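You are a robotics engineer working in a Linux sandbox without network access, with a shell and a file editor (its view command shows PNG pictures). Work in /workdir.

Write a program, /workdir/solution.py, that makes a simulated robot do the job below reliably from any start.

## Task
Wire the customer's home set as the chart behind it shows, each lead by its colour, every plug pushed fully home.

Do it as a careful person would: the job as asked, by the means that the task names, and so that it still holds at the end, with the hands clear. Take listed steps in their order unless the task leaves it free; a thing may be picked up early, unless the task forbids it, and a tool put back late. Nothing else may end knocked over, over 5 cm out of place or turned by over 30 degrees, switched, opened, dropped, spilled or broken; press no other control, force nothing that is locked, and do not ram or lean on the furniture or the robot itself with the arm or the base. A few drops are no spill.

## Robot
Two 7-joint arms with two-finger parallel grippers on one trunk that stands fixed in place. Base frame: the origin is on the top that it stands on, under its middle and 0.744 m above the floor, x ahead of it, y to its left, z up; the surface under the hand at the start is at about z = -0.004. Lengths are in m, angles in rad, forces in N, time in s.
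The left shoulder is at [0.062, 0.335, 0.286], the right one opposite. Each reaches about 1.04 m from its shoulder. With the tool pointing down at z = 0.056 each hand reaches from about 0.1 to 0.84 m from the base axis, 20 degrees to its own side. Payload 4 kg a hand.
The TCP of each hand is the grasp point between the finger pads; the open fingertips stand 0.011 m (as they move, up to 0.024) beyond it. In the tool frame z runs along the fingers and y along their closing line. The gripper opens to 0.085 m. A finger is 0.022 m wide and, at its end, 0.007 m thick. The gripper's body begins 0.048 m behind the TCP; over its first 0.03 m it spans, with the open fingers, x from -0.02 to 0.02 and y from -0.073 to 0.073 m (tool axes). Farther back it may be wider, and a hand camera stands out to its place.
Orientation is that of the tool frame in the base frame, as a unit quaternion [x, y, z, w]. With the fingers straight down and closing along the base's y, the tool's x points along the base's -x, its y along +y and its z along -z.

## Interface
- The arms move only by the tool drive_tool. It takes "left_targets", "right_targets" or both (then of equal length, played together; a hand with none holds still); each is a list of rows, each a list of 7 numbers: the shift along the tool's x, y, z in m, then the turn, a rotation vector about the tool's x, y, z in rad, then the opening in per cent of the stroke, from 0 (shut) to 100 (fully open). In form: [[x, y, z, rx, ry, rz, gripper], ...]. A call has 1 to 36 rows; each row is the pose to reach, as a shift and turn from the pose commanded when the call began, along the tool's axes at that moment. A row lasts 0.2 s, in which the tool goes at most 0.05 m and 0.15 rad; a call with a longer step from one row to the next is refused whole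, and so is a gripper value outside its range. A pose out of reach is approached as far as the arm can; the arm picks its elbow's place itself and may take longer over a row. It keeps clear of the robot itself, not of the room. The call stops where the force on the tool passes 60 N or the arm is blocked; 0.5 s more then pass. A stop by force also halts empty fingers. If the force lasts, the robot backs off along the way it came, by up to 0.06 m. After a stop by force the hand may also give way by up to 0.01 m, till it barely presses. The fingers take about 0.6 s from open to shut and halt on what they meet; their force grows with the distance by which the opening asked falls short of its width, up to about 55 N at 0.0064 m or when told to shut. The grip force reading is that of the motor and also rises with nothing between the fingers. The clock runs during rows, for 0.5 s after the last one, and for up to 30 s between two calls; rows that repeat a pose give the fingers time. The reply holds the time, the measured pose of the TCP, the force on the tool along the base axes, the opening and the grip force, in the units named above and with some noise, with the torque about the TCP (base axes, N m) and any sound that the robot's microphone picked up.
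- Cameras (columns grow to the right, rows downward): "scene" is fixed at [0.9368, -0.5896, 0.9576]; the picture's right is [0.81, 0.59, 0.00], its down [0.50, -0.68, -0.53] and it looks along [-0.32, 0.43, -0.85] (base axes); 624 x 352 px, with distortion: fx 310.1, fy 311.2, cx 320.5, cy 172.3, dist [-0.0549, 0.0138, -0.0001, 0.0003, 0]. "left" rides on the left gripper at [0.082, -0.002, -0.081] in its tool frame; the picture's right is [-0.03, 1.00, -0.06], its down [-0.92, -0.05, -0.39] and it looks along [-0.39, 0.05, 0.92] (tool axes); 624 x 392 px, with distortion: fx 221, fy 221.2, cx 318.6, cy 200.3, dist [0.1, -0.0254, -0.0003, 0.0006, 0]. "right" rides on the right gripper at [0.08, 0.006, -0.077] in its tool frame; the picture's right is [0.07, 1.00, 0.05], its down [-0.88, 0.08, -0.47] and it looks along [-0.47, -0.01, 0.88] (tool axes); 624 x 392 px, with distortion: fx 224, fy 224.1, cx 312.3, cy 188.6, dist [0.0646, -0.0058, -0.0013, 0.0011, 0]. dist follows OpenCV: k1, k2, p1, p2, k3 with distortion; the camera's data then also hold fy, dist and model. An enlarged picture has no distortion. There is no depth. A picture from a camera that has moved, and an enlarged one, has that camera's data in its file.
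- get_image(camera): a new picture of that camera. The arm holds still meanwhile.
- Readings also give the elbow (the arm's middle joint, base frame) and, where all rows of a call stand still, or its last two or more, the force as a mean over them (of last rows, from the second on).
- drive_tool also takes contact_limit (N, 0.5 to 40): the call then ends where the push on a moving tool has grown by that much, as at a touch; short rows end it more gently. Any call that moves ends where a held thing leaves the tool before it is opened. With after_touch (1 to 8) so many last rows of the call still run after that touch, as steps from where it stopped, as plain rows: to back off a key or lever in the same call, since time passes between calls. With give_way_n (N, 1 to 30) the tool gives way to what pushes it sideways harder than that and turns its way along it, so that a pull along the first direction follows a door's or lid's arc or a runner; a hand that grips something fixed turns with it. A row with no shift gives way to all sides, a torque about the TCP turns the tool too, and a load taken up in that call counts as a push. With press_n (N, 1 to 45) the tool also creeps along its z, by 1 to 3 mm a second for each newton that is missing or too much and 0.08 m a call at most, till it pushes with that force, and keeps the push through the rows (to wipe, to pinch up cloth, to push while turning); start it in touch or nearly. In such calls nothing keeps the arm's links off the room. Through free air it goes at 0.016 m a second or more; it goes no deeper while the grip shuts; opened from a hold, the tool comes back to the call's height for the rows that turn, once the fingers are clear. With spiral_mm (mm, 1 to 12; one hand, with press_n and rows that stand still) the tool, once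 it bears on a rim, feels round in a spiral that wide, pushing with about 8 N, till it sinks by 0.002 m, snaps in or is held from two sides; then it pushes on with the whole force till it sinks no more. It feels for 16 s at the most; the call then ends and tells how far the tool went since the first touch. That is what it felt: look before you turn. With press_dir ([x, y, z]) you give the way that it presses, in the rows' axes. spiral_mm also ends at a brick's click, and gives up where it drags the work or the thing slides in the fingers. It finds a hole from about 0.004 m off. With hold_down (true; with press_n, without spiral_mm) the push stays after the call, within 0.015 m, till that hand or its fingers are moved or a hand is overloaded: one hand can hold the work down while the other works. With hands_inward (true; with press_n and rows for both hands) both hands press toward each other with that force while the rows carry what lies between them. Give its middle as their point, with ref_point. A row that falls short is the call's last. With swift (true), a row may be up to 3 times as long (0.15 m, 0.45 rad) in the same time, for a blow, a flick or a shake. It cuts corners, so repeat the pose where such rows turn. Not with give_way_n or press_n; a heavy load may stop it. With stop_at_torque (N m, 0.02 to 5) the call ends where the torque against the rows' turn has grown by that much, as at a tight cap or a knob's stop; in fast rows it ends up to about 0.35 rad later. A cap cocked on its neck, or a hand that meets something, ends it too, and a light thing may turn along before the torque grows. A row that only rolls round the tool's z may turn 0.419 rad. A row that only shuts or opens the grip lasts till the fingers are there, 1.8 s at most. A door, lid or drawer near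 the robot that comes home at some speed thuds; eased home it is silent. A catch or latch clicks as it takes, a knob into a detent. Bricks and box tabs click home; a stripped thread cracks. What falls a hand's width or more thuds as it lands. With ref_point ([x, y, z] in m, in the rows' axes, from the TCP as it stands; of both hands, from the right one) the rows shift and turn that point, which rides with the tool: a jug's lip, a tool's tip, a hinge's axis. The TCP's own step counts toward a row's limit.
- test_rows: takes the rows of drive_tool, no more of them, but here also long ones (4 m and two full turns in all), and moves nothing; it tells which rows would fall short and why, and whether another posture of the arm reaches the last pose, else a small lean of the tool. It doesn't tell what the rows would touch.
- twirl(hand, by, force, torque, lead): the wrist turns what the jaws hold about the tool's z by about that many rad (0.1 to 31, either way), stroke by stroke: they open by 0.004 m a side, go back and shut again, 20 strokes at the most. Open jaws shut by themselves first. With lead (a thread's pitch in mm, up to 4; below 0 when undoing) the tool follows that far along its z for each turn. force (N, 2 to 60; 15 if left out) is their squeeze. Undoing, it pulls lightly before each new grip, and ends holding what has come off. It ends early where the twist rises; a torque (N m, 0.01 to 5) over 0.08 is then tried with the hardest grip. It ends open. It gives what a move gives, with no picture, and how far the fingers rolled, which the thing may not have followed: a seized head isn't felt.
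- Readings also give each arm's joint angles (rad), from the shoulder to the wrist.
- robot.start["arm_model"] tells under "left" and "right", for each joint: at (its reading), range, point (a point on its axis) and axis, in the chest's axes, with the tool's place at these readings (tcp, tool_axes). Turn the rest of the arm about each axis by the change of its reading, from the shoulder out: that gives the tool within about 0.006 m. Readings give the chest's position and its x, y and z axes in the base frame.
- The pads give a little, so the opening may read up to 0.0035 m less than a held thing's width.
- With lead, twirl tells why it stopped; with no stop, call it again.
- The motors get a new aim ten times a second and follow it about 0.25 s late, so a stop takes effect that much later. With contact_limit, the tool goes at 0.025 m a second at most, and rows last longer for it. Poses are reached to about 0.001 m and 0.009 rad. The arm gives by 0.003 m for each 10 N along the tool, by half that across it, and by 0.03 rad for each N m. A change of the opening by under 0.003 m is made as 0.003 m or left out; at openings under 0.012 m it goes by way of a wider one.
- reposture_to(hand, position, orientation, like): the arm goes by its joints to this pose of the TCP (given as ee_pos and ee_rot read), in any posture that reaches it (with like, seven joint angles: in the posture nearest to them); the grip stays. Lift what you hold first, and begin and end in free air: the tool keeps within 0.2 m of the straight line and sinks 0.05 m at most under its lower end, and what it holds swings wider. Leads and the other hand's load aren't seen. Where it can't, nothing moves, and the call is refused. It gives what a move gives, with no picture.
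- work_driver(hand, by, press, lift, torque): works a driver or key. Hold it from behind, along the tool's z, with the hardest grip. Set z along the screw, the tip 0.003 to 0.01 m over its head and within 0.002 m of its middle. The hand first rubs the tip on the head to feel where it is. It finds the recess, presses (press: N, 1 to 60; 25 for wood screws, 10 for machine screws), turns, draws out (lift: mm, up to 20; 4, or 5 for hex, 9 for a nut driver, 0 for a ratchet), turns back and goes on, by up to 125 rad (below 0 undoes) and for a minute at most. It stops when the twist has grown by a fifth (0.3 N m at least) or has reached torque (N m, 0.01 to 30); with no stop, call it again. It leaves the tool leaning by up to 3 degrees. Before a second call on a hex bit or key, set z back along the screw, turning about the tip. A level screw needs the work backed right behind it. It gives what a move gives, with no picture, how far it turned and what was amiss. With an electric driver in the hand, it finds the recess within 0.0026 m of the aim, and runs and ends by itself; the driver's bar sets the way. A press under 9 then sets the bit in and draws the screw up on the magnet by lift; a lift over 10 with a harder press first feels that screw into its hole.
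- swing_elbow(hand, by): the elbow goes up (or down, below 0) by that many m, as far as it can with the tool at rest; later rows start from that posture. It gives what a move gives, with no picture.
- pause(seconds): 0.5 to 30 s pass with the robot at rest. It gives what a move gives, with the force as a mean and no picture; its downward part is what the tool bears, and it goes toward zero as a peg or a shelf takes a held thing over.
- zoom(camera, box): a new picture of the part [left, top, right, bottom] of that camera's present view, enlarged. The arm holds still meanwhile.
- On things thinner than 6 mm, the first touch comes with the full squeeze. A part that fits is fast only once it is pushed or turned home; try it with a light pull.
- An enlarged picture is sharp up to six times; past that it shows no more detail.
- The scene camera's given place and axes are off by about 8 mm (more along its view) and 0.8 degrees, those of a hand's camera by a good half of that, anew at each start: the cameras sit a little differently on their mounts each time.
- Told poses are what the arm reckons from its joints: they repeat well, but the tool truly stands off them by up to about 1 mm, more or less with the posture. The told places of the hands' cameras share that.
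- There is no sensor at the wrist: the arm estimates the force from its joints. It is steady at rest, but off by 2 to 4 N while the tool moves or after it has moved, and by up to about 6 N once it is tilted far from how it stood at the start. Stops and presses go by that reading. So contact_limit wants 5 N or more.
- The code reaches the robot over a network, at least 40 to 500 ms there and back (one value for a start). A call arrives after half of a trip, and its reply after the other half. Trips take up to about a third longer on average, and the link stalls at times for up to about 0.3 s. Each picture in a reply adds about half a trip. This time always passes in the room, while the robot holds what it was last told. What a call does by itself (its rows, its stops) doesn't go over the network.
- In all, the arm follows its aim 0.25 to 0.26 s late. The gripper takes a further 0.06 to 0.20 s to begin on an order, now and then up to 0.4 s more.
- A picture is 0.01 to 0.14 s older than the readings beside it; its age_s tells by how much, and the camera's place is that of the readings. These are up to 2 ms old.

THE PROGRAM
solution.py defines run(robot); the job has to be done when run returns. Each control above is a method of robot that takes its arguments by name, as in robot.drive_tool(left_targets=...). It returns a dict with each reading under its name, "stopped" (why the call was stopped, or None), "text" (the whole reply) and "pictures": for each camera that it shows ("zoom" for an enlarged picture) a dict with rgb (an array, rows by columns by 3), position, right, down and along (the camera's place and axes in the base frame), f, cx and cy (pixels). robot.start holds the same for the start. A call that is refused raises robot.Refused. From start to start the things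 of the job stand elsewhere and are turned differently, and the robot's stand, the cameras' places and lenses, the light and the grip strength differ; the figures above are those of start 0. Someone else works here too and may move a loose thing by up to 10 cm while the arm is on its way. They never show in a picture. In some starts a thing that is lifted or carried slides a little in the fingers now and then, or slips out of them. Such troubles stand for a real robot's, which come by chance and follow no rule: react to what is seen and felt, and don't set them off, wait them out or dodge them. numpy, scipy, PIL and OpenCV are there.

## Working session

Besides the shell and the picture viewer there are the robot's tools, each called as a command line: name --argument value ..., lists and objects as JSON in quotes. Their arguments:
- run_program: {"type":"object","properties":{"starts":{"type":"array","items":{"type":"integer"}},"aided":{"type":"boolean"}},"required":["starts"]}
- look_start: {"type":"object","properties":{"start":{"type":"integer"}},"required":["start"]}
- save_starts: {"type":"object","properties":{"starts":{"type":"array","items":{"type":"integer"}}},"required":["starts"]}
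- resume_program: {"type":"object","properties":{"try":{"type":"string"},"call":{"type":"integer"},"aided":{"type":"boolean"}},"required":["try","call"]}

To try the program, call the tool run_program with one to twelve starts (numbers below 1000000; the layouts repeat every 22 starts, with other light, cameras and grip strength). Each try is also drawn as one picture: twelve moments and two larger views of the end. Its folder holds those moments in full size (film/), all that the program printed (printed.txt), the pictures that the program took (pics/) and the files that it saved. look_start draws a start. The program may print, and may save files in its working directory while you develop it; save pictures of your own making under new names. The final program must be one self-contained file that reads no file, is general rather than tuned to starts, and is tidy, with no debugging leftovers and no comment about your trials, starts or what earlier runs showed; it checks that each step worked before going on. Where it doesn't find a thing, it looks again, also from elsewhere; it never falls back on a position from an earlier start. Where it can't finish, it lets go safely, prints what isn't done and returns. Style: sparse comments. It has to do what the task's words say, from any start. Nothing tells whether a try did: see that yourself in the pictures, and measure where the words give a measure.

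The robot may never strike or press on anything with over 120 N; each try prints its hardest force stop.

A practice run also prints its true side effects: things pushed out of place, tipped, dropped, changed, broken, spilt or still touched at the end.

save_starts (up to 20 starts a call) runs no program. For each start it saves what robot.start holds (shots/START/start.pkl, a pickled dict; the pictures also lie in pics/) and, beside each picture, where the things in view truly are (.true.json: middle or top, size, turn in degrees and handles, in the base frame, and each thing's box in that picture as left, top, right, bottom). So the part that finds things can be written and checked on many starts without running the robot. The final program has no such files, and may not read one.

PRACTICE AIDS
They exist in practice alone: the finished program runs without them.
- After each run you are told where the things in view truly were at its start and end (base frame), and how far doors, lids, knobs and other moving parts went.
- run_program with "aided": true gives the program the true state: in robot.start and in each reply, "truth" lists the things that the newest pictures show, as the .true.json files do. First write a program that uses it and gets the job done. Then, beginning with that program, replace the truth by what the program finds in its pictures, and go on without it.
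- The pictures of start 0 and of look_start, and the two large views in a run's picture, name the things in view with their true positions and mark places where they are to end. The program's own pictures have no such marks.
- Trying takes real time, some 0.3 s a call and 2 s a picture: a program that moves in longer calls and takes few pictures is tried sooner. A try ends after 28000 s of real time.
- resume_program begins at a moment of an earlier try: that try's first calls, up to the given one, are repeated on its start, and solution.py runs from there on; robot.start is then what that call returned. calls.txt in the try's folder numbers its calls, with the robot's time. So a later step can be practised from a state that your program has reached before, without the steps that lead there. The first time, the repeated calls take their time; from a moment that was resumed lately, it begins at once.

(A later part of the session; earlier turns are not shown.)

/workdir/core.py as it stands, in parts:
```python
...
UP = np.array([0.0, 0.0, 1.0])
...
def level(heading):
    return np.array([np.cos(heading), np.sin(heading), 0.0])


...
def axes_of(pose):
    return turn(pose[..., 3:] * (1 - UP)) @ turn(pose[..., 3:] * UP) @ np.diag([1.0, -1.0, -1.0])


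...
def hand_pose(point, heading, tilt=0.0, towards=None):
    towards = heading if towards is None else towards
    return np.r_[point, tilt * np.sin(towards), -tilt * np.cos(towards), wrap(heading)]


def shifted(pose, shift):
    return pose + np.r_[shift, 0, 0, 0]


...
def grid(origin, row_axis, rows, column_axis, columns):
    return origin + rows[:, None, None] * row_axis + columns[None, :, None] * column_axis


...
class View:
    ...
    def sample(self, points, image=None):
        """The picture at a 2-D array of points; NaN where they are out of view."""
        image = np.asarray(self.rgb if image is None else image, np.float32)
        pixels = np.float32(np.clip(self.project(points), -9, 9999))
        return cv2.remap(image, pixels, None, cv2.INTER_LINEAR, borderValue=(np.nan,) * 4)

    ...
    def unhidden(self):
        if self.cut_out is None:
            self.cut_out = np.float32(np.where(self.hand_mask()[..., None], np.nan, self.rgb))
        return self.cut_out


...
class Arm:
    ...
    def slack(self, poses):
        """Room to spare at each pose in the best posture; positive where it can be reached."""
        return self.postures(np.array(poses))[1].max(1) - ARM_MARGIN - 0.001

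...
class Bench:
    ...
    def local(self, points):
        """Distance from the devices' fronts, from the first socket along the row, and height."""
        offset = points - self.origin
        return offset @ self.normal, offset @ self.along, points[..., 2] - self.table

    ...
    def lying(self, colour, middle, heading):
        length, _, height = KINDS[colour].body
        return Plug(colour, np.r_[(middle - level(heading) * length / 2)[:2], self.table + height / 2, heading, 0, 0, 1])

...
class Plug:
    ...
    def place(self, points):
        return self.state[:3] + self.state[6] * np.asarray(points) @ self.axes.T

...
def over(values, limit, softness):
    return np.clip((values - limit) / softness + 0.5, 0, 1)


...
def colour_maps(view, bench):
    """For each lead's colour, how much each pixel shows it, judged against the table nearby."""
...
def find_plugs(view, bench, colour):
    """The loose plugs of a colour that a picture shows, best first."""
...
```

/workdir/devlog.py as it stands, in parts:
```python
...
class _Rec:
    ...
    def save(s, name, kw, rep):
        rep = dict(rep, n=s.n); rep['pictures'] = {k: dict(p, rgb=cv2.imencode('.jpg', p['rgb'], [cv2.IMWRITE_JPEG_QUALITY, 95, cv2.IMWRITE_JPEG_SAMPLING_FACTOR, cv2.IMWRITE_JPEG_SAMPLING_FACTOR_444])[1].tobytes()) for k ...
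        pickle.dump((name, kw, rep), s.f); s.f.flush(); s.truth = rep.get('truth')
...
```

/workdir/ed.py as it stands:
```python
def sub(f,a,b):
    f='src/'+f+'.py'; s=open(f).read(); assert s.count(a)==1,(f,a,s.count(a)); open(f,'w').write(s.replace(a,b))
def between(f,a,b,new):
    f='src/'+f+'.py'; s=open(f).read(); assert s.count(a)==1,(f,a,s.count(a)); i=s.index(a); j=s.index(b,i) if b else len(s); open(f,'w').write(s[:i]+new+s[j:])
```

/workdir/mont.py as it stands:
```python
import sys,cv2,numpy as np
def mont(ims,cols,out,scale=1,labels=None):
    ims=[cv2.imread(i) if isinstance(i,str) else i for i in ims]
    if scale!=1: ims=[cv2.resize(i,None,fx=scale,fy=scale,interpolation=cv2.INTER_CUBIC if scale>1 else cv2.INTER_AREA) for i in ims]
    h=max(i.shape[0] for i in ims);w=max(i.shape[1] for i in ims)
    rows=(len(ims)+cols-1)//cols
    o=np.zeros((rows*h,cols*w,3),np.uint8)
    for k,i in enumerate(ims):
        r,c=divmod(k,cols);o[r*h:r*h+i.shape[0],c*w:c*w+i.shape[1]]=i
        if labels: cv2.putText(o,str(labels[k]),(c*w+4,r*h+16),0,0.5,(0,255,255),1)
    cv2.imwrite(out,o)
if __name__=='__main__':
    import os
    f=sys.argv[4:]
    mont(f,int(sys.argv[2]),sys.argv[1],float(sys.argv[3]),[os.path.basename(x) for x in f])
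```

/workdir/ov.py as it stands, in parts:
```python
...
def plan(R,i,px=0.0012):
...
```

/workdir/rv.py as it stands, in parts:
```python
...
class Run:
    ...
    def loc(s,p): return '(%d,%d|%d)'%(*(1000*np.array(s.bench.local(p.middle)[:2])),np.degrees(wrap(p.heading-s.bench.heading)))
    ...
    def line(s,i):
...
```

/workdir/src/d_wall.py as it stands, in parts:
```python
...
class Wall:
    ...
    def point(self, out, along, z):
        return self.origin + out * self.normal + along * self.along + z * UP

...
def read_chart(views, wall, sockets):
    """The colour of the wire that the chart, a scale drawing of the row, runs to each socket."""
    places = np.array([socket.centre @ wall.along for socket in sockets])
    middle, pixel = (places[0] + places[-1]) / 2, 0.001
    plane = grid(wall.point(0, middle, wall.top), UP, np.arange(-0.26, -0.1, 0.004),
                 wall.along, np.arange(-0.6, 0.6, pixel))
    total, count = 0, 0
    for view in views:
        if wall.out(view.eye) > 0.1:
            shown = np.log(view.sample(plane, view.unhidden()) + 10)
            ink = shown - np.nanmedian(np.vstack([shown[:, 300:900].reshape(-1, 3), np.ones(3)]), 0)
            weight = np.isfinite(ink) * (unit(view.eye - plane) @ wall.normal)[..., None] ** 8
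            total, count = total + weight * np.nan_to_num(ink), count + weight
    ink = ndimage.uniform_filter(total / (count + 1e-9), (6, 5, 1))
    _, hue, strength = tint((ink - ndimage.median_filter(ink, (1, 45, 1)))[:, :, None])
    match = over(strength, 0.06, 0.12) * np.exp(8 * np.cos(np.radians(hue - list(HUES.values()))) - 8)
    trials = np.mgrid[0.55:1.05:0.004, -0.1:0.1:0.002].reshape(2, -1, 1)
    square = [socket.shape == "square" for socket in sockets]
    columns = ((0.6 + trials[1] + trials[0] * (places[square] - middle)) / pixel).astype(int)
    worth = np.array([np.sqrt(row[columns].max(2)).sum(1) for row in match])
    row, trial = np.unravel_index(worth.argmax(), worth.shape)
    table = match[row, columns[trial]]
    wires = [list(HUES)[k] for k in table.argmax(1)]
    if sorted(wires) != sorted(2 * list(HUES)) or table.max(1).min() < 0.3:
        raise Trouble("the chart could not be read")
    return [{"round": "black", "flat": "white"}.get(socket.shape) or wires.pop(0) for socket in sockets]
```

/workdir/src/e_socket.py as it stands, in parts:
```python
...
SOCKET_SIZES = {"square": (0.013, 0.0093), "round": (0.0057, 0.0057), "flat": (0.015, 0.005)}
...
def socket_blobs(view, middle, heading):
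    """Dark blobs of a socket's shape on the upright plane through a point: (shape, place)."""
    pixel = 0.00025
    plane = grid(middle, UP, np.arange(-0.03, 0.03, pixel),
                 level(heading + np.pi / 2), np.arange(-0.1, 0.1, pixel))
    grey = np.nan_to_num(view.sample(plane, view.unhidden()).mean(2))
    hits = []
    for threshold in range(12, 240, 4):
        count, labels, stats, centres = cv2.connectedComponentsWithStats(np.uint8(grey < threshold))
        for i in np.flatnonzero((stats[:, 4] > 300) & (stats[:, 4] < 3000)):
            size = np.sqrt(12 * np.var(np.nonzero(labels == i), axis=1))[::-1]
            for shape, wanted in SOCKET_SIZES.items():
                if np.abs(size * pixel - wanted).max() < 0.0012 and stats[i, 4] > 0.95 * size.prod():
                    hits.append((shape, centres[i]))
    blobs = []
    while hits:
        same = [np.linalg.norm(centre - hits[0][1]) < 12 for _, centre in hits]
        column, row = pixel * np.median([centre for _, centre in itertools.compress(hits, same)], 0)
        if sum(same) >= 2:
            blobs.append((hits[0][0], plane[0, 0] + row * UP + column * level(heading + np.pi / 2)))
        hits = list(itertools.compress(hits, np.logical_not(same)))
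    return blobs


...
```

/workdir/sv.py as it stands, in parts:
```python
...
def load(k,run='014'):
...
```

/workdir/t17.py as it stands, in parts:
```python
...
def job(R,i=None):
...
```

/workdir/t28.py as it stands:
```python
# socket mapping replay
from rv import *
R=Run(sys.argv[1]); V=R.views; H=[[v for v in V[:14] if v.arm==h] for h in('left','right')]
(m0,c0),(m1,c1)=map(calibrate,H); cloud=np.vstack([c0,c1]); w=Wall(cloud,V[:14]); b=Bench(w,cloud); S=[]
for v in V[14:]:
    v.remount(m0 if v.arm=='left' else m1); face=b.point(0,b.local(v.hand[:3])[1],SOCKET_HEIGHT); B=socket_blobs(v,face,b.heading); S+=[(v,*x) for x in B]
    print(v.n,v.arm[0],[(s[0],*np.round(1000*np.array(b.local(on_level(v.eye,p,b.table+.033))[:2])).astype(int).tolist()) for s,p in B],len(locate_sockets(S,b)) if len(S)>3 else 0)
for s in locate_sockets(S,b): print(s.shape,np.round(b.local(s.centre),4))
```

View /workdir/v/a.png

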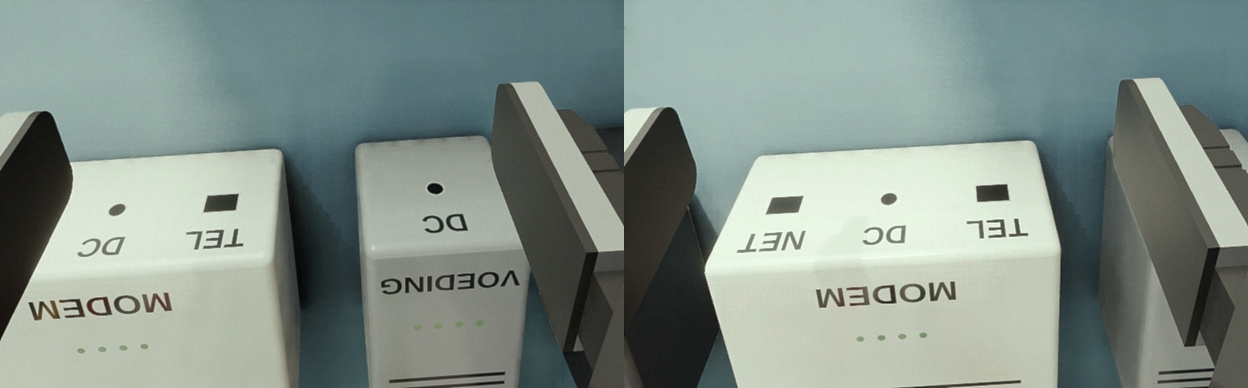

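```bash
cd /workdir && python - <<'E'
from ed import *
sub('d_wall','over(strength, 0.06, 0.12) *','strength / (strength + 0.06) *')
between('e_socket','''        column, row = pixel * np.median''','''        hits = list(itertools.compress(hits, np.logical_not(same)))''','''        shapes, centres = map(np.array, zip(*itertools.compress(hits, same)))
        shape = max(SOCKET_SIZES, key=list(shapes).count)
        column, row = pixel * np.median(centres[shapes == shape], 0)
        if sum(same) >= 2:
            blobs.append((shape, plane[0, 0] + row * UP + column * level(heading + np.pi / 2)))
''')
E
sed -n 36,48p src/e_socket.py; ./build.sh devlog.py; python t27.py | cut -c1-32 | tr '\n' ';'; python t28.py 019_start26 | tail -12 | cut -c1-1 | tr -d '\n'; python ov.py 019:22:0,14 019:24:0,20
```

```text
        same = [np.linalg.norm(centre - hits[0][1]) < 12 for _, centre in hits]
        shapes, centres = map(np.array, zip(*itertools.compress(hits, same)))
        shape = max(SOCKET_SIZES, key=list(shapes).count)
        column, row = pixel * np.median(centres[shapes == shape], 0)
        if sum(same) >= 2:
            blobs.append((shape, plane[0, 0] + row * UP + column * level(heading + np.pi / 2)))
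        hits = list(itertools.compress(hits, np.logical_not(same)))
    return blobs


def locate_sockets(sightings, bench):
    """Crosses the rays to the blobs; keeps what stands at a socket's height, in the row's order."""
    rays = []
11 fail 16 [0.746 0.002] 0.23 [ ;15 ok 23 [0.75  0.004] 0.52 [ 14;20 ok 24 [0.742 0.002] 0.55 [ 14;21 ok 22 [0.746 0.002] 0.41 [ 14;t3 ok 23 [0.746 0.002] 0.68 [ 15;t5 ok 25 [0.746 0.004] 0.61 [ 15;t8 ok 23 [0.742 0.002] 0.43 [ 14;22 ok 24 [0.746 0.002] 0.60 [ 15;23 ok 21 [0.746 0.   ] 0.64 [ 14;24 ok 25 [0.758 0.004] 0.46 [ 14;25 ok 24 [0.742 0.002] 0.65 [ 15;28 ok 27 [0.738 0.004] 0.56 [ 14;29 ok 25 [0.746 0.002] 0.59 [ 14;31 ok 25 [0.738 0.   ] 0.72 [ 15;32 ok 18 [0.746 0.002] 0.60 [ 15;37 ok 23 [0.754 0.002] 0.69 [ 14;42 ok 25 [0.746 0.002] 0.55 [ 14;43 ok 20 [0.75  0.002] 0.81 [ 15;srsrssssssff
```

View /workdir/v/a.png

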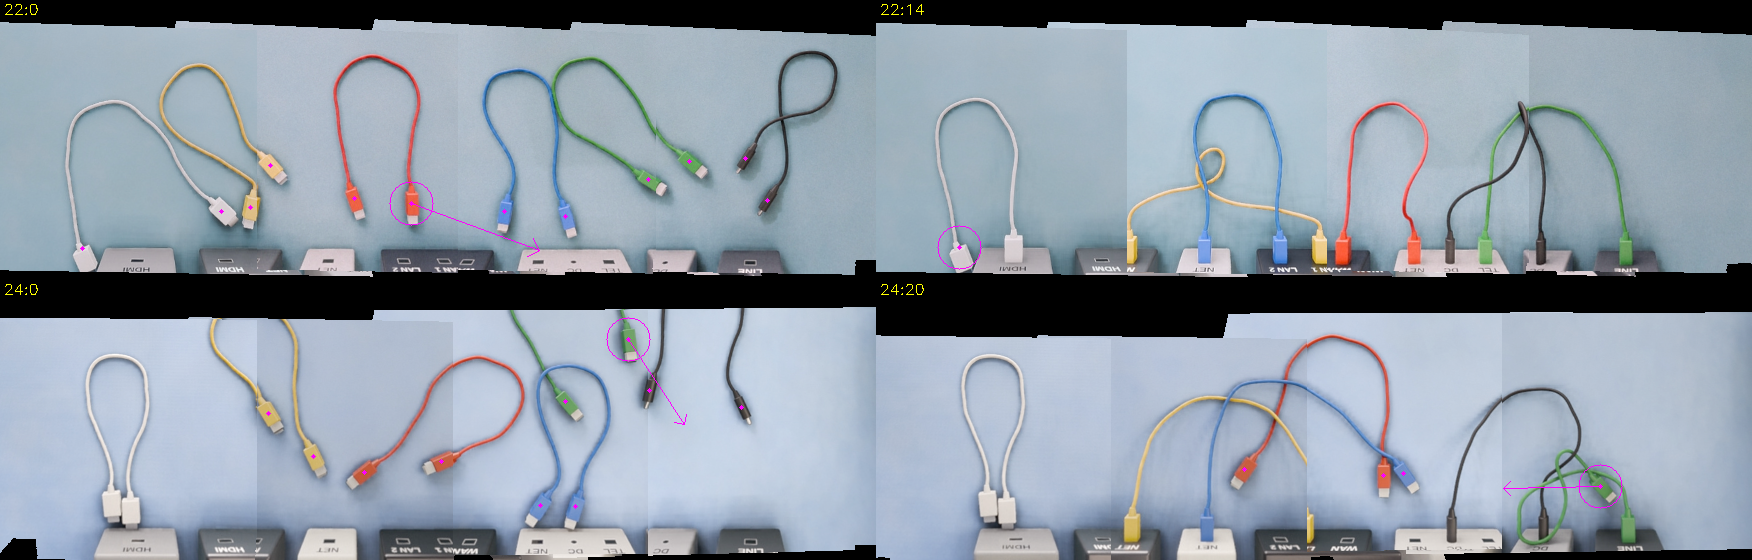

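```bash
cd /workdir && cat > cv.py <<'E'
# cv.py 019:32:21 ... -> the three close views of attempts
from rv import *
RR={}; ims=[]
for x in sys.argv[1:]:
    n,k,i=x.split(':'); n=n+'_start'+k; R=RR[n]=RR.get(n) or Run(n)
    for j in i.split(','):
        for v in R.att[int(j)]['views'][:2]:
            im=v.rgb[...,::-1][:,90:534].copy(); cv2.putText(im,k+':'+j,(3,14),0,0.5,(0,255,255)); ims.append(im)
mont(ims,4,'v/a.png')
E
python cv.py 019:32:21,24 019:37:33,41 019:31:18 019:43:22; grep -i -m3 "plug" runs/019_start37/*.txt | cut -c1-300; ls runs/019_start37 | head; python - <<'E'
import json,glob
f=sorted(glob.glob('/workdir/shots/*/pics/*scene*.true.json'))[0]
d=json.load(open(f)); print([x for x in (d if isinstance(d,list) else d.get('things',d)) if 'plug' in str(x)][:2])
E
```

```text
runs/019_start37/printed.txt:Not done: the black plug is not home in socket 2.
runs/019_start37/printed.txt:Not done: the red plug is not home in socket 6.
calls.txt
film
film.png
log.pkl
pics
printed.txt
solution.py
[{'name': 'green plug', 'centre': [0.69, -0.408, 0.002], 'size': [0.014, 0.012, 0.046], 'yaw': 142.0, 'tilt': 90, 'foot_top_z': [-0.004, 0.008], 'box': [282, 254, 296, 262]}, {'name': 'green plug', 'centre': [0.666, -0.358, 0.002], 'size': [0.014, 0.012, 0.046], 'yaw': 149.0, 'tilt': 90, 'foot_top_z': [-0.004, 0.008], 'box': [286, 238, 300, 246]}]
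```

View /workdir/v/a.png

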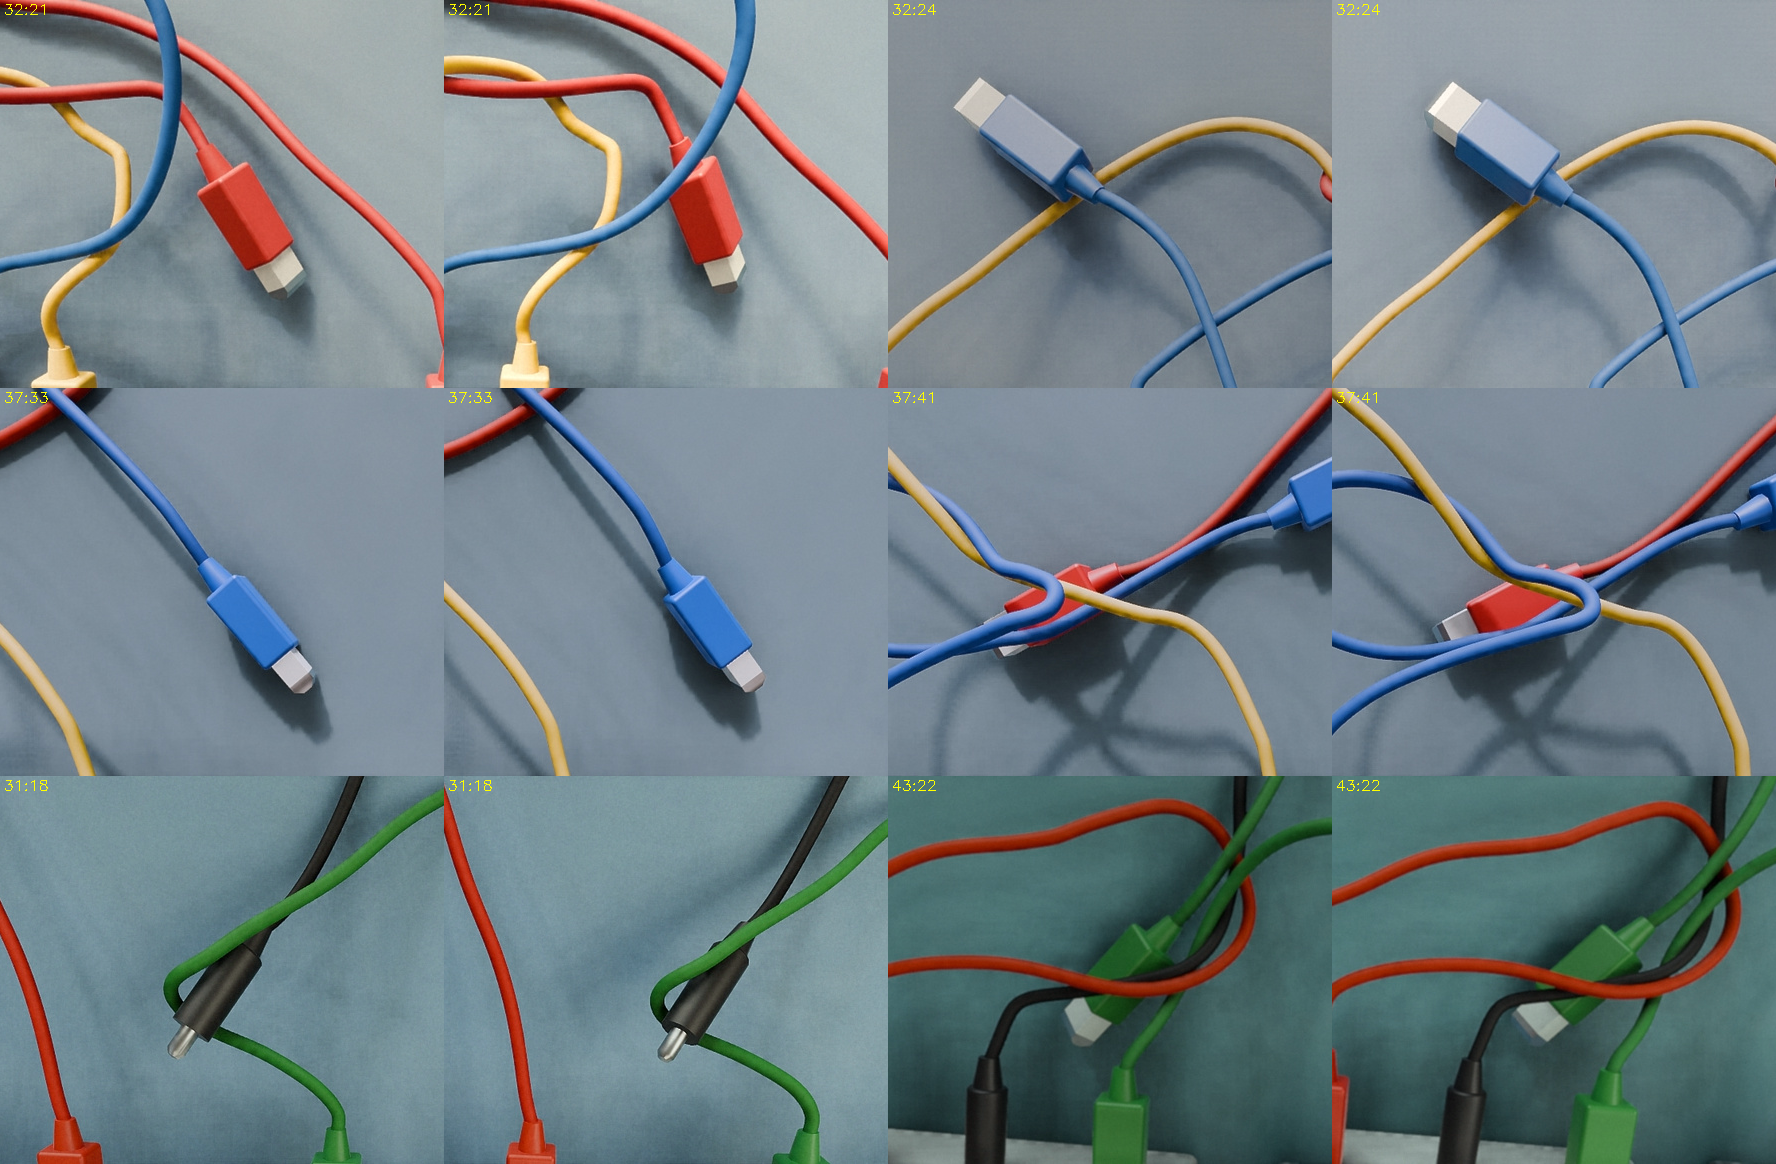

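```bash
cd /workdir && cat > t30.py <<'E'
# force stops: where and with what force
from rv import *
import glob
for n in sorted(glob.glob('runs/'+sys.argv[1]+'_*')):
    R=Run(n[5:]); b=R.bench
    for i,a in enumerate(R.att):
        why=a.get('trouble',{}).get('why','')
        if 'caught' in why or 'stopped' in why:
            C=a['calls']; k=[j for j,c in enumerate(C) if c['stopped'] and c['n']>a.get('grip',a)['n']][0]; c,p=C[k],C[k-1]
            h='left' if 'left_targets' in c['kw'] else 'right'; L=lambda r:np.round(1000*np.array(b.local(np.array(r[h+'_ee_pos'])))).astype(int); F=lambda r:np.round(np.array(r[h+'_force'])@np.c_[b.normal,b.along,UP]).astype(int)
            print('%s:%d'%(n[-2:],i),c['n'],a['attempt']['plug'].colour[:3],'w%.0f'%(1000*c[h+'_grip_width']),L(p),L(c)-L(p),F(p),F(c))
E
python t30.py 019
```

```text
22:7 351 blu w14 [ 43 258  27] [ 0  1 16] [ 1 -1 -3] [ 0 -3 -5]
23:17 680 blu w2 [ 72 273  32] [-6 -3 29] [ 1 -1  2] [-1 -3 -3]
23:18 709 blu w1 [ 68 261  31] [-5 -1 12] [-1 -1  3] [-1  0 -2]
23:28 1020 blu w15 [ 49 262  25] [ 1  0 16] [ 0 -1  1] [ 1 -2  0]
23:29 1047 blu w6 [ 73 270  78] [-4 15 -6] [-3 -1 -5] [-2 -4 -3]
24:20 768 gre w3 [72 36 77] [-6 17 -3] [-3 -2 -6] [ 0 -3 -2]
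24:27 994 gre w3 [57 30 75] [-3  5 -4] [-3 -2 -7] [ 0 -2 -4]
24:30 1078 gre w3 [67 36 76] [-7  9 -5] [-4 -2 -5] [-2 -4 -4]
25:6 317 gre w6 [ 57 164  76] [ -1 -17  -4] [-2  3 -7] [ 0  1 -2]
25:7 350 bla w3 [96 17 27] [-1 -3 35] [-1 -2  2] [-5 -2  0]
25:19 778 blu w3 [ 50 327  25] [-1  1  4] [-3  6  0] [ 2  2 -4]
25:20 804 blu w7 [ 40 324  28] [0 0 0] [14  8 -2] [ 2 -1 -1]
25:24 914 blu w7 [ 41 330  25] [ 0 -1  1] [-1 -1  0] [-3 -1  0]
28:14 561 red w3 [ 46 498  27] [0 1 3] [ 0  1 -1] [ 2  0 -3]
28:19 725 red w14 [ 33 501  31] [ 1 -1  0] [ 5 -5 -1] [ 4 -2 -3]
28:20 751 red w14 [ 36 501  28] [-1  0  3] [0 9 1] [ 1  2 -2]
28:22 809 red w1 [ 49 428  43] [ 0 -2  4] [  2 -11  -2] [ 8 -4 -6]
29:30 1072 bla w5 [129 138  78] [-12  -9   2] [-2  1 -3] [ 1  1 -2]
32:11 479 red w15 [ 82 389  73] [ -8 -45   4] [-6 -2 -5] [-4  4 -4]
32:30 1003 red w13 [ 44 365  29] [0 1 4] [ 2  5 -1] [ 2  3 -3]
32:39 1216 red w14 [ 33 372  25] [0 0 0] [-1  2 -1] [ 1  1 -1]
37:19 731 bla w8 [51  0 25] [ 0  1 16] [-5  4  0] [-1  2 -3]
37:21 784 bla w15 [34  1 25] [0 0 1] [-4  3 -1] [-2 -1 -2]
37:24 860 bla w16 [32  3 26] [0 1 0] [-1  3 -2] [ 1  2 -3]
37:31 1030 red w2 [ 45 362  29] [ 1 -2 31] [-1  1 -2] [ 0 -5 -4]
37:38 1218 red w4 [120 472  79] [-22 -43  -4] [-3 -1 -2] [-3  3 -4]
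37:39 1251 red w15 [ 89 454  79] [-12 -24  -2] [ 0 -1 -3] [-3  5 -6]
37:40 1279 red w2 [ 84 423  33] [-7  8 38] [-2  1 -2] [ 0  3 -4]
42:8 383 blu w14 [ 95 257  77] [-32 101   5] [-3 -3 -4] [ 2 -5  0]
42:20 797 gre w14 [33 90 31] [ 0  1 11] [-1  6  0] [ 0  0 -2]
42:21 823 gre w14 [54 91 32] [ 0  2 23] [ 1 -1 -1] [ 2  0 -3]
42:22 852 gre w14 [57 92 31] [ 0  0 23] [ 1 -3 -1] [ 0 -2 -4]
42:24 897 gre w14 [54 93 30] [ 0  1 23] [ 1 -2 -2] [ 2  0 -4]
42:25 925 gre w14 [54 95 32] [ 1  1 24] [ 0 -1  0] [ 1 -1 -3]
42:27 972 gre w14 [47 96 31] [ 0  1 24] [ 0 -3  0] [ 2 -1 -4]
43:0 106 gre w3 [107 227  80] [-50  35   4] [ 2  0 -1] [3 0 0]
43:20 800 gre w2 [130 271  80] [ -70 -245   -5] [-1  0 -3] [ 1  3 -1]
43:21 830 gre w15 [ 88 253  79] [-18 -80   1] [ 0 -1 -1] [-1  4 -2]
```

```bash
cd /workdir
cat t25.py sv.py | head -60; ls runs shots | tr '\n' ' '
```

```text
# planner on true layouts
from t17 import *
import sv,pickle,os
def allt(V):
    T=[]
    for v in V:
        for o in v.truth:
            if 'plug' in o['name'] and all(np.linalg.norm(np.subtract(o['centre'],t['centre']))>0.008 for t in T): T.append(o)
    return T
def layouts():
    if os.path.exists('v/lay.pkl'): return pickle.load(open('v/lay.pkl','rb'))
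    D={}
    for k in range(11,22):
        V,C,L=sv.load(k); D[k]=(sv.bench(k,V,C),C['wall'],allt(V))
    for k in(3,5,8): R=Run('018_start%d'%k); D[k]=(R.bench,R.wall,allt(R.att[0]['over']))
    pickle.dump(D,open('v/lay.pkl','wb')); return D
ORD='green black green black red red yellow blue blue yellow white white'.split()
def truep(T):
    P=[]
    for o in T:
        if 'plug' in o['name']:
            h=np.radians(o['yaw']-90); P.append(Plug(o['name'].split()[0],np.r_[np.array(o['centre'])-0.013*level(h),h,0,0,1]))
    return P
if __name__=='__main__':
  for k,(b,w,T) in layouts().items():
    for s,c in zip(b.sockets,ORD): s.colour=c
    P=truep(T); plugs={}; e=max(b.local(p.middle)[1] for p in P)
    P+=[Plug('white',np.r_[b.point(0.07,max(e+0.05,0.68)+d,0.006),b.heading,0,0,1]) for d in(0,0.07)]
    for c in COLOURS:
        q=[p for p in P if p.colour==c]; left=np.cross(UP,sum(level(p.heading) for p in q))
        q.sort(key=lambda p:p.place([0.1,0,0])@left); plugs.update(zip([s for s in b.sockets if s.colour==c],q))
    A=Agenda(b,plugs,[]); ready=[s for i,s in enumerate(b.sockets) if s in plugs and A.places[i,0]<0.095 and A.one_arm(A.places[i,1],A.homes[i,1])]
    A=Agenda(b,plugs,ready); res=[]
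    for core.BEAM,*core.HW in eval(sys.argv[1]):
        t=time.time(); A.first_move(lambda *m:0); res.append('%.1f/%d/%.0fs'%(A.cost,len(A.plan),time.time()-t))
    print(k,'mid%d'%(A.middle*1000),'awk',12-len(ready),*res)
    if sys.argv[2:]: print('   ',' '.join('%d:%d,%d'%(i,*(100*p)) for i,p in enumerate(A.places))); print('   ',' '.join('%d%s'%(i,'' if pl else '>%d'%(g[1]*100)) for i,g,pl in A.plan))
import core,lg,pickle,os,numpy as np,warnings
warnings.simplefilter('ignore'); np.set_printoptions(precision=4,suppress=True,linewidth=200)
def load(k,run='014'):
    d=f'runs/{run}_start{k}'; L=lg.read(d); st=L[0][2]; V=[]
    for n,kw,r in L:
        if n!='zoom': st=r; continue
        h=kw['camera']; v=core.View(r['pictures']['zoom'],np.zeros(6)); v.arm=h; v.truth=r.get('truth'); v.st=st
        v.hand=v.pose=core.Arm(None,h,st).pose; v.opening=st[h+'_grip_width']; w=kw['box'][2]-kw['box'][0]; z=v.pose[2]
        v.kind='high' if z>0.4 else ('over' if w==624 else 'mid' if w>200 else 'plug') if z>0.2 else 'low' if w==624 else 'sock'; V.append(v)
    if not os.path.exists(d+'/cal.pkl'):
        pickle.dump({(h,a):core.calibrate([v for v in V if v.arm==h and v.kind in kinds]) for h in('left','right') for a,kinds in (('high',['high']),)},open(d+'/cal.pkl','wb'))
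    C=pickle.load(open(d+'/cal.pkl','rb'))
    for v in V: v.remount(C[v.arm,'high'][0])
    X=np.vstack([C[h,'high'][1] for h in('left','right')])
    if not os.path.exists(d+'/wall.pkl'): pickle.dump(core.Wall(X,[v for v in V if v.kind=='high']),open(d+'/wall.pkl','wb'))
    C['wall']=pickle.load(open(d+'/wall.pkl','rb')); C['cloud']=X
    C['table']=np.mean([o['centre'][2]-o['size'][1]/2 for o in L[0][2]['truth'] if 'plug' in o['name'] and o['tilt']>88])
    return V,C,L
def socks(V,C):
    w=C['wall']; T=C['table']
    S=[b[1] for v in V if v.kind=='sock' for b in core.socket_blobs(v,w.point(0.257,v.pose[:3]@w.along,T+0.032),w.heading)]
    tt=np.sort([s@w.along for s in S if abs(s[2]-T-0.033)<0.007]); return [w.point(0.2575,g.mean(),T+0.033) for g in np.split(tt,np.flatnonzero(np.diff(tt)>0.01)+1)]
def bench(k,V,C):
runs: 003_start13 004_start13 005_start20 006_start20 007_start20 008_start20 009_start20 010_start20 011_start20 012_start1 012_start11 012_start13 012_start2 012_start4 012_start7 013_start13 013_start20 014_start11 014_start12 014_start13 014_start14 014_start15 014_start16 014_start17 014_start18 014_start19 014_start20 014_start21 015_start15 015_start20 016_start12 016_start14 016_start16 016_start17 017_start16 018_start0 018_start11 018_start15 018_start20 018_start21 018_start3 018_start5 018_start8 019_start22 019_start23 019_start24 019_start25 019_start26 019_start28 019_start29 019_start31 019_start32 019_start37 019_start42 019_start43  shots: 0 1 10 11 12 13 14 15 16 17 18 19 2 20 21 22 23 24 25 26 27 28 29 3 30 31 32 33 34 35 36 37 38 39 4 5 6 7 8 9 
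```

```bash
cd /workdir && cat > t31.py <<'E'
# reach limit of the fingertips on the table, drawn on the first survey
from t17 import *
import ov
ims=[]
for n in sys.argv[1:]:
    R=Run(n); j=job(R); b=R.bench; im=ov.plan(R,0)
    for tilts,col in(((0.25,),(0,255,0)),((0.45,0.6,0.7,0.8),(0,0,0))):
      for al in np.arange(-0.1,0.85,0.025):
        best=0; outs=np.arange(0,0.3,0.004)
        for a in j.arms:
            for t in tilts:
                P=[]
                for o in outs:
                    p=b.point(o,al,0.001+0.011*np.sin(t)); be=np.arctan2(*(p-a.shoulder)[1::-1]) if t>0.3 else b.heading; q=hand_pose(p,be,t); P.append(shifted(q,-0.0243*axes_of(q)[:,2]))
                best=max(best,outs[a.slack(P)>0].max(initial=0))
        cv2.circle(im,(int((0.9-al)/0.0012),int((0.3-best)/0.0012)),2,col,-1)
    ims.append(im)
mont(ims,2,'v/a.png')
E
python t31.py 019_start24 019_start29 019_start37 019_start42 019_start43 019_start31 019_start32 019_start28
```

```text
(no output)
```

View /workdir/v/a.png

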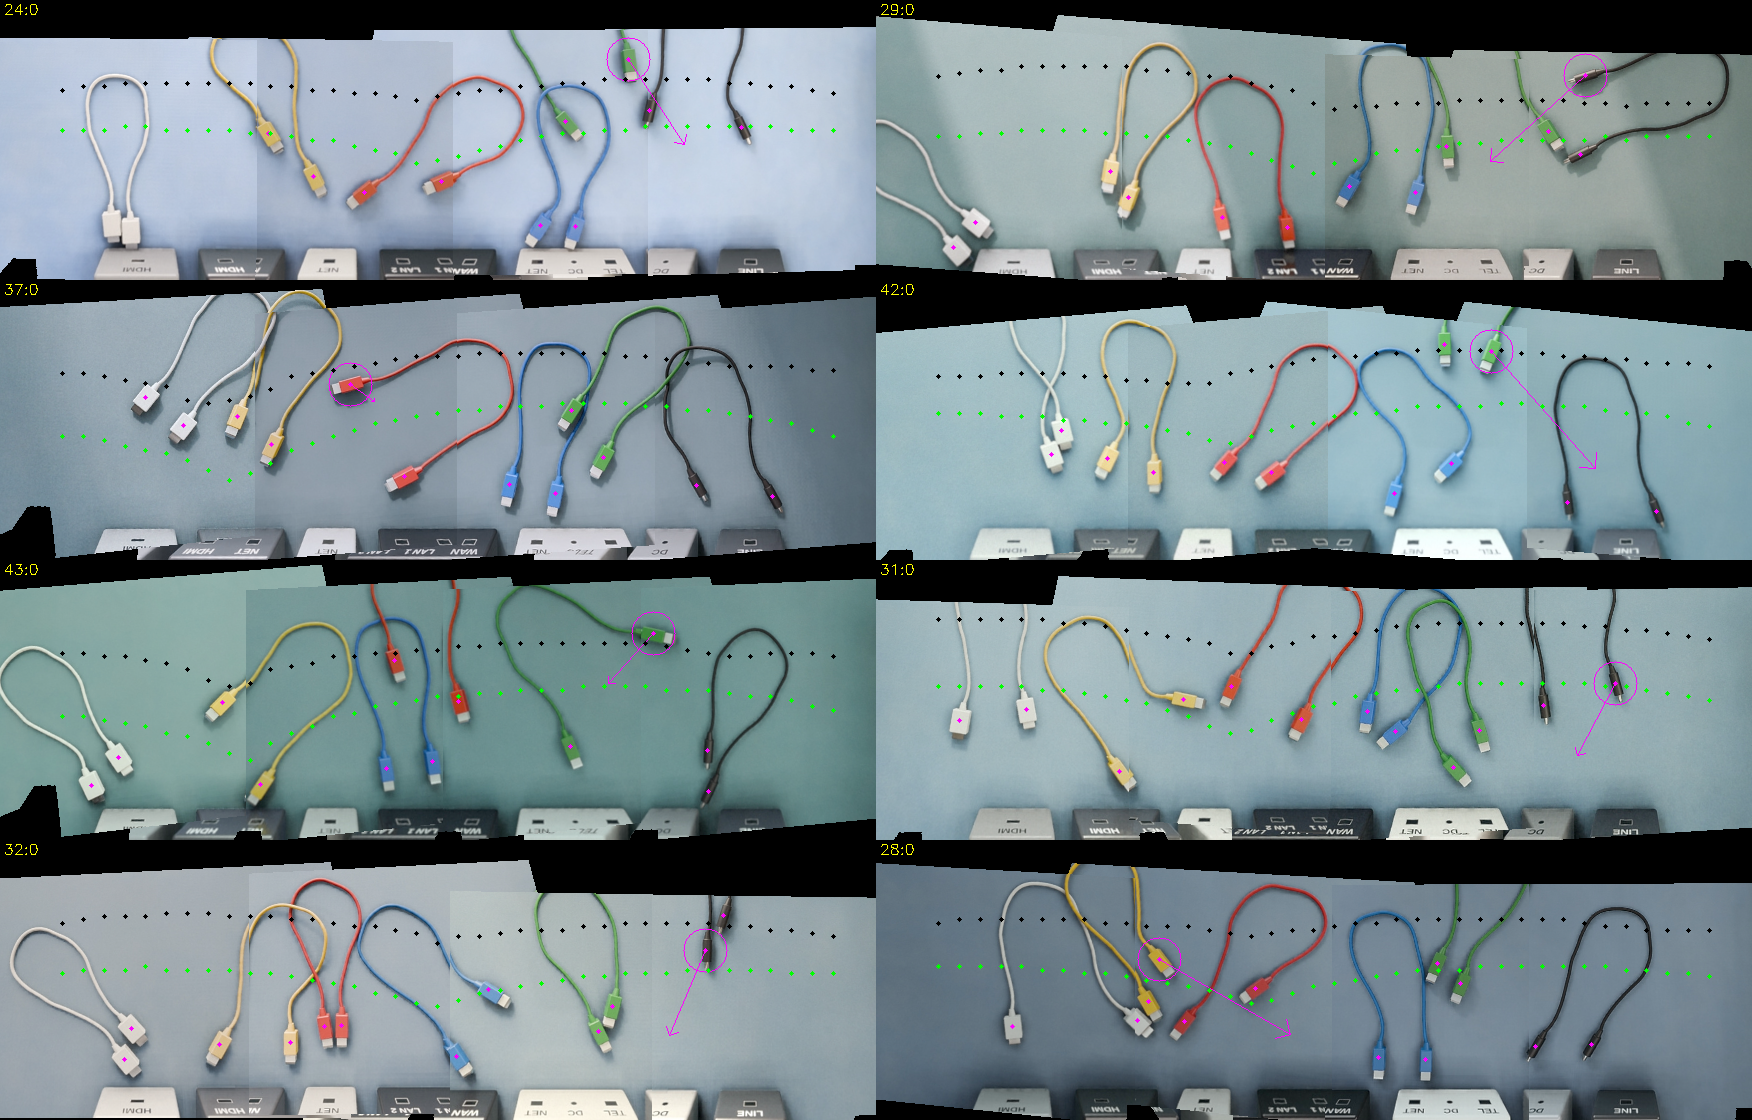

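```bash
cd /workdir && cat > t32.py <<'E'
# colour map of survey views: t32.py 019:24:0:white
from rv import *
ims=[]
for x in sys.argv[1:]:
    n,k,i,c=x.split(':'); R=Run(n+'_start'+k); b=R.bench
    for s in b.sockets: s.filled=False
    v=max(R.att[int(i)]['over'],key=lambda v:v.eye[1]*(1 if c=='white' else -1))
    core.LEAST_SCORE=0.1; P=find_plugs(v,b,c); print(x,[(R.loc(p),round(p.score,2)) for p in P])
    m=colour_maps(v,b)[c]; ims+=[v.rgb[...,::-1].copy(),np.uint8(np.nan_to_num(m,nan=0.3)*255)[...,None].repeat(3,2)]
mont(ims,2,'v/a.png')
E
python t32.py 019:24:0:white 019:29:0:white
```

```text
019:24:0:white []
019:29:0:white [('(32,780|51)', np.float64(1.02)), ('(3,807|40)', np.float64(0.54))]
```

View /workdir/v/a.png

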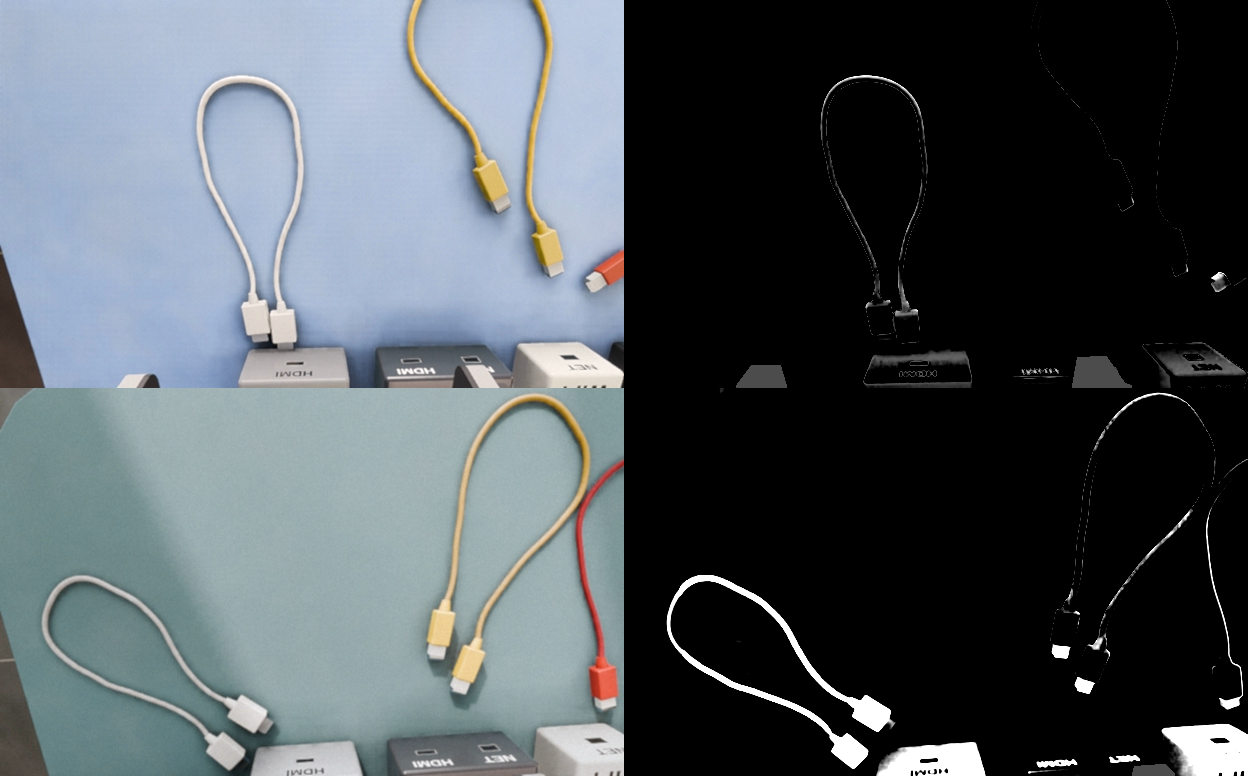

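```bash
cd /workdir && cat > t33.py <<'E'
# colour statistics of white / yellow plugs
from rv import *
import glob,pickle
rows=[]
for n in sorted(glob.glob('runs/01[689]_*')):
    R=Run(n[5:]); b=R.bench
    if not b: continue
    for i,a in enumerate(R.att):
        P=[(p,v,0) for p in a.get('survey',{}).get('plugs',[]) if p.score>0.6 and i<4 for v in a['over']]
        if n.endswith('24') and i<4: P+=[(b.lying('white',b.point(o,al),b.heading),v,0) for o,al in((0.031,0.766),(0.025,0.744)) for v in a['over']]
        if 'inspected' in a and a['inspected']['plug'].score>0.5: P+=[(a['inspected']['plug'],v,1) for v in a['views'][:3]]
        P+=[(r['plug'],r['view'],2) for w,r in a['ev'] if w=='seated' and r['score']>0.4 and 'plug' in r]
        for p,v,k in P:
            if p.colour not in('white','yellow'): continue
            s=v.sample(p.place(grid(0.005*UP,np.eye(3)[0],np.linspace(.006,.021,5),np.eye(3)[1],np.linspace(-.004,.004,3))),v.unhidden())
            if np.isnan(s).any(): continue
            G=grid(b.point(max(b.local(p.middle)[0],0.04),b.local(p.middle)[1]),b.normal,np.linspace(-.04,.04,15),b.along,np.linspace(-.04,.04,15))
            rows.append([int(n.split('start')[1]),p.colour=='yellow',k,*np.median(s,(0,1)),*np.nanmedian(v.sample(G,v.unhidden()),(0,1))])
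D=np.array(rows); np.save('v/wy.npy',D)
E
python t33.py; cat > t34.py <<'E'
from rv import *
D=np.load('v/wy.npy'); D=D[np.isfinite(D).all(1)]; P,T=np.log(D[:,3:6]+10),np.log(D[:,6:9]+10)
B=lambda x:(x[:,0]+x[:,1]-2*x[:,2])/6**.5; A=lambda x:(x[:,0]-x[:,1])/2**.5
def sc(x,y,xr,yr,t):
    im=np.full((420,560,3),40,np.uint8); f=lambda a,b:(int((a-xr[0])/(xr[1]-xr[0])*560),int(420-(b-yr[0])/(yr[1]-yr[0])*420))
    for g in np.arange(-1,2,0.1): cv2.line(im,f(g,-2),f(g,2),(130 if abs(g)<.01 else 70,)*3); cv2.line(im,f(-2,g),f(2,g),(130 if abs(g)<.01 else 70,)*3)
    for a,b,c in zip(x,y,D[:,1]): cv2.circle(im,f(a,b),2,(0,220,255) if c else (255,255,255),-1)
    cv2.putText(im,t,(3,14),0,0.5,(0,255,0)); return im
mont([sc(B(T),B(P),(-.5,.2),(-.2,.7),'b table, b plug'),sc((P-T).mean(1),B(P-0.5*T),(-.5,1.2),(-.1,.8),'light, b-0.5bt'),sc(A(P-T),B(P-T),(-.1,.6),(-.1,.8),'a,b rel')],3,'v/a.png')
E
python t34.py
```

```text
(no output)
```

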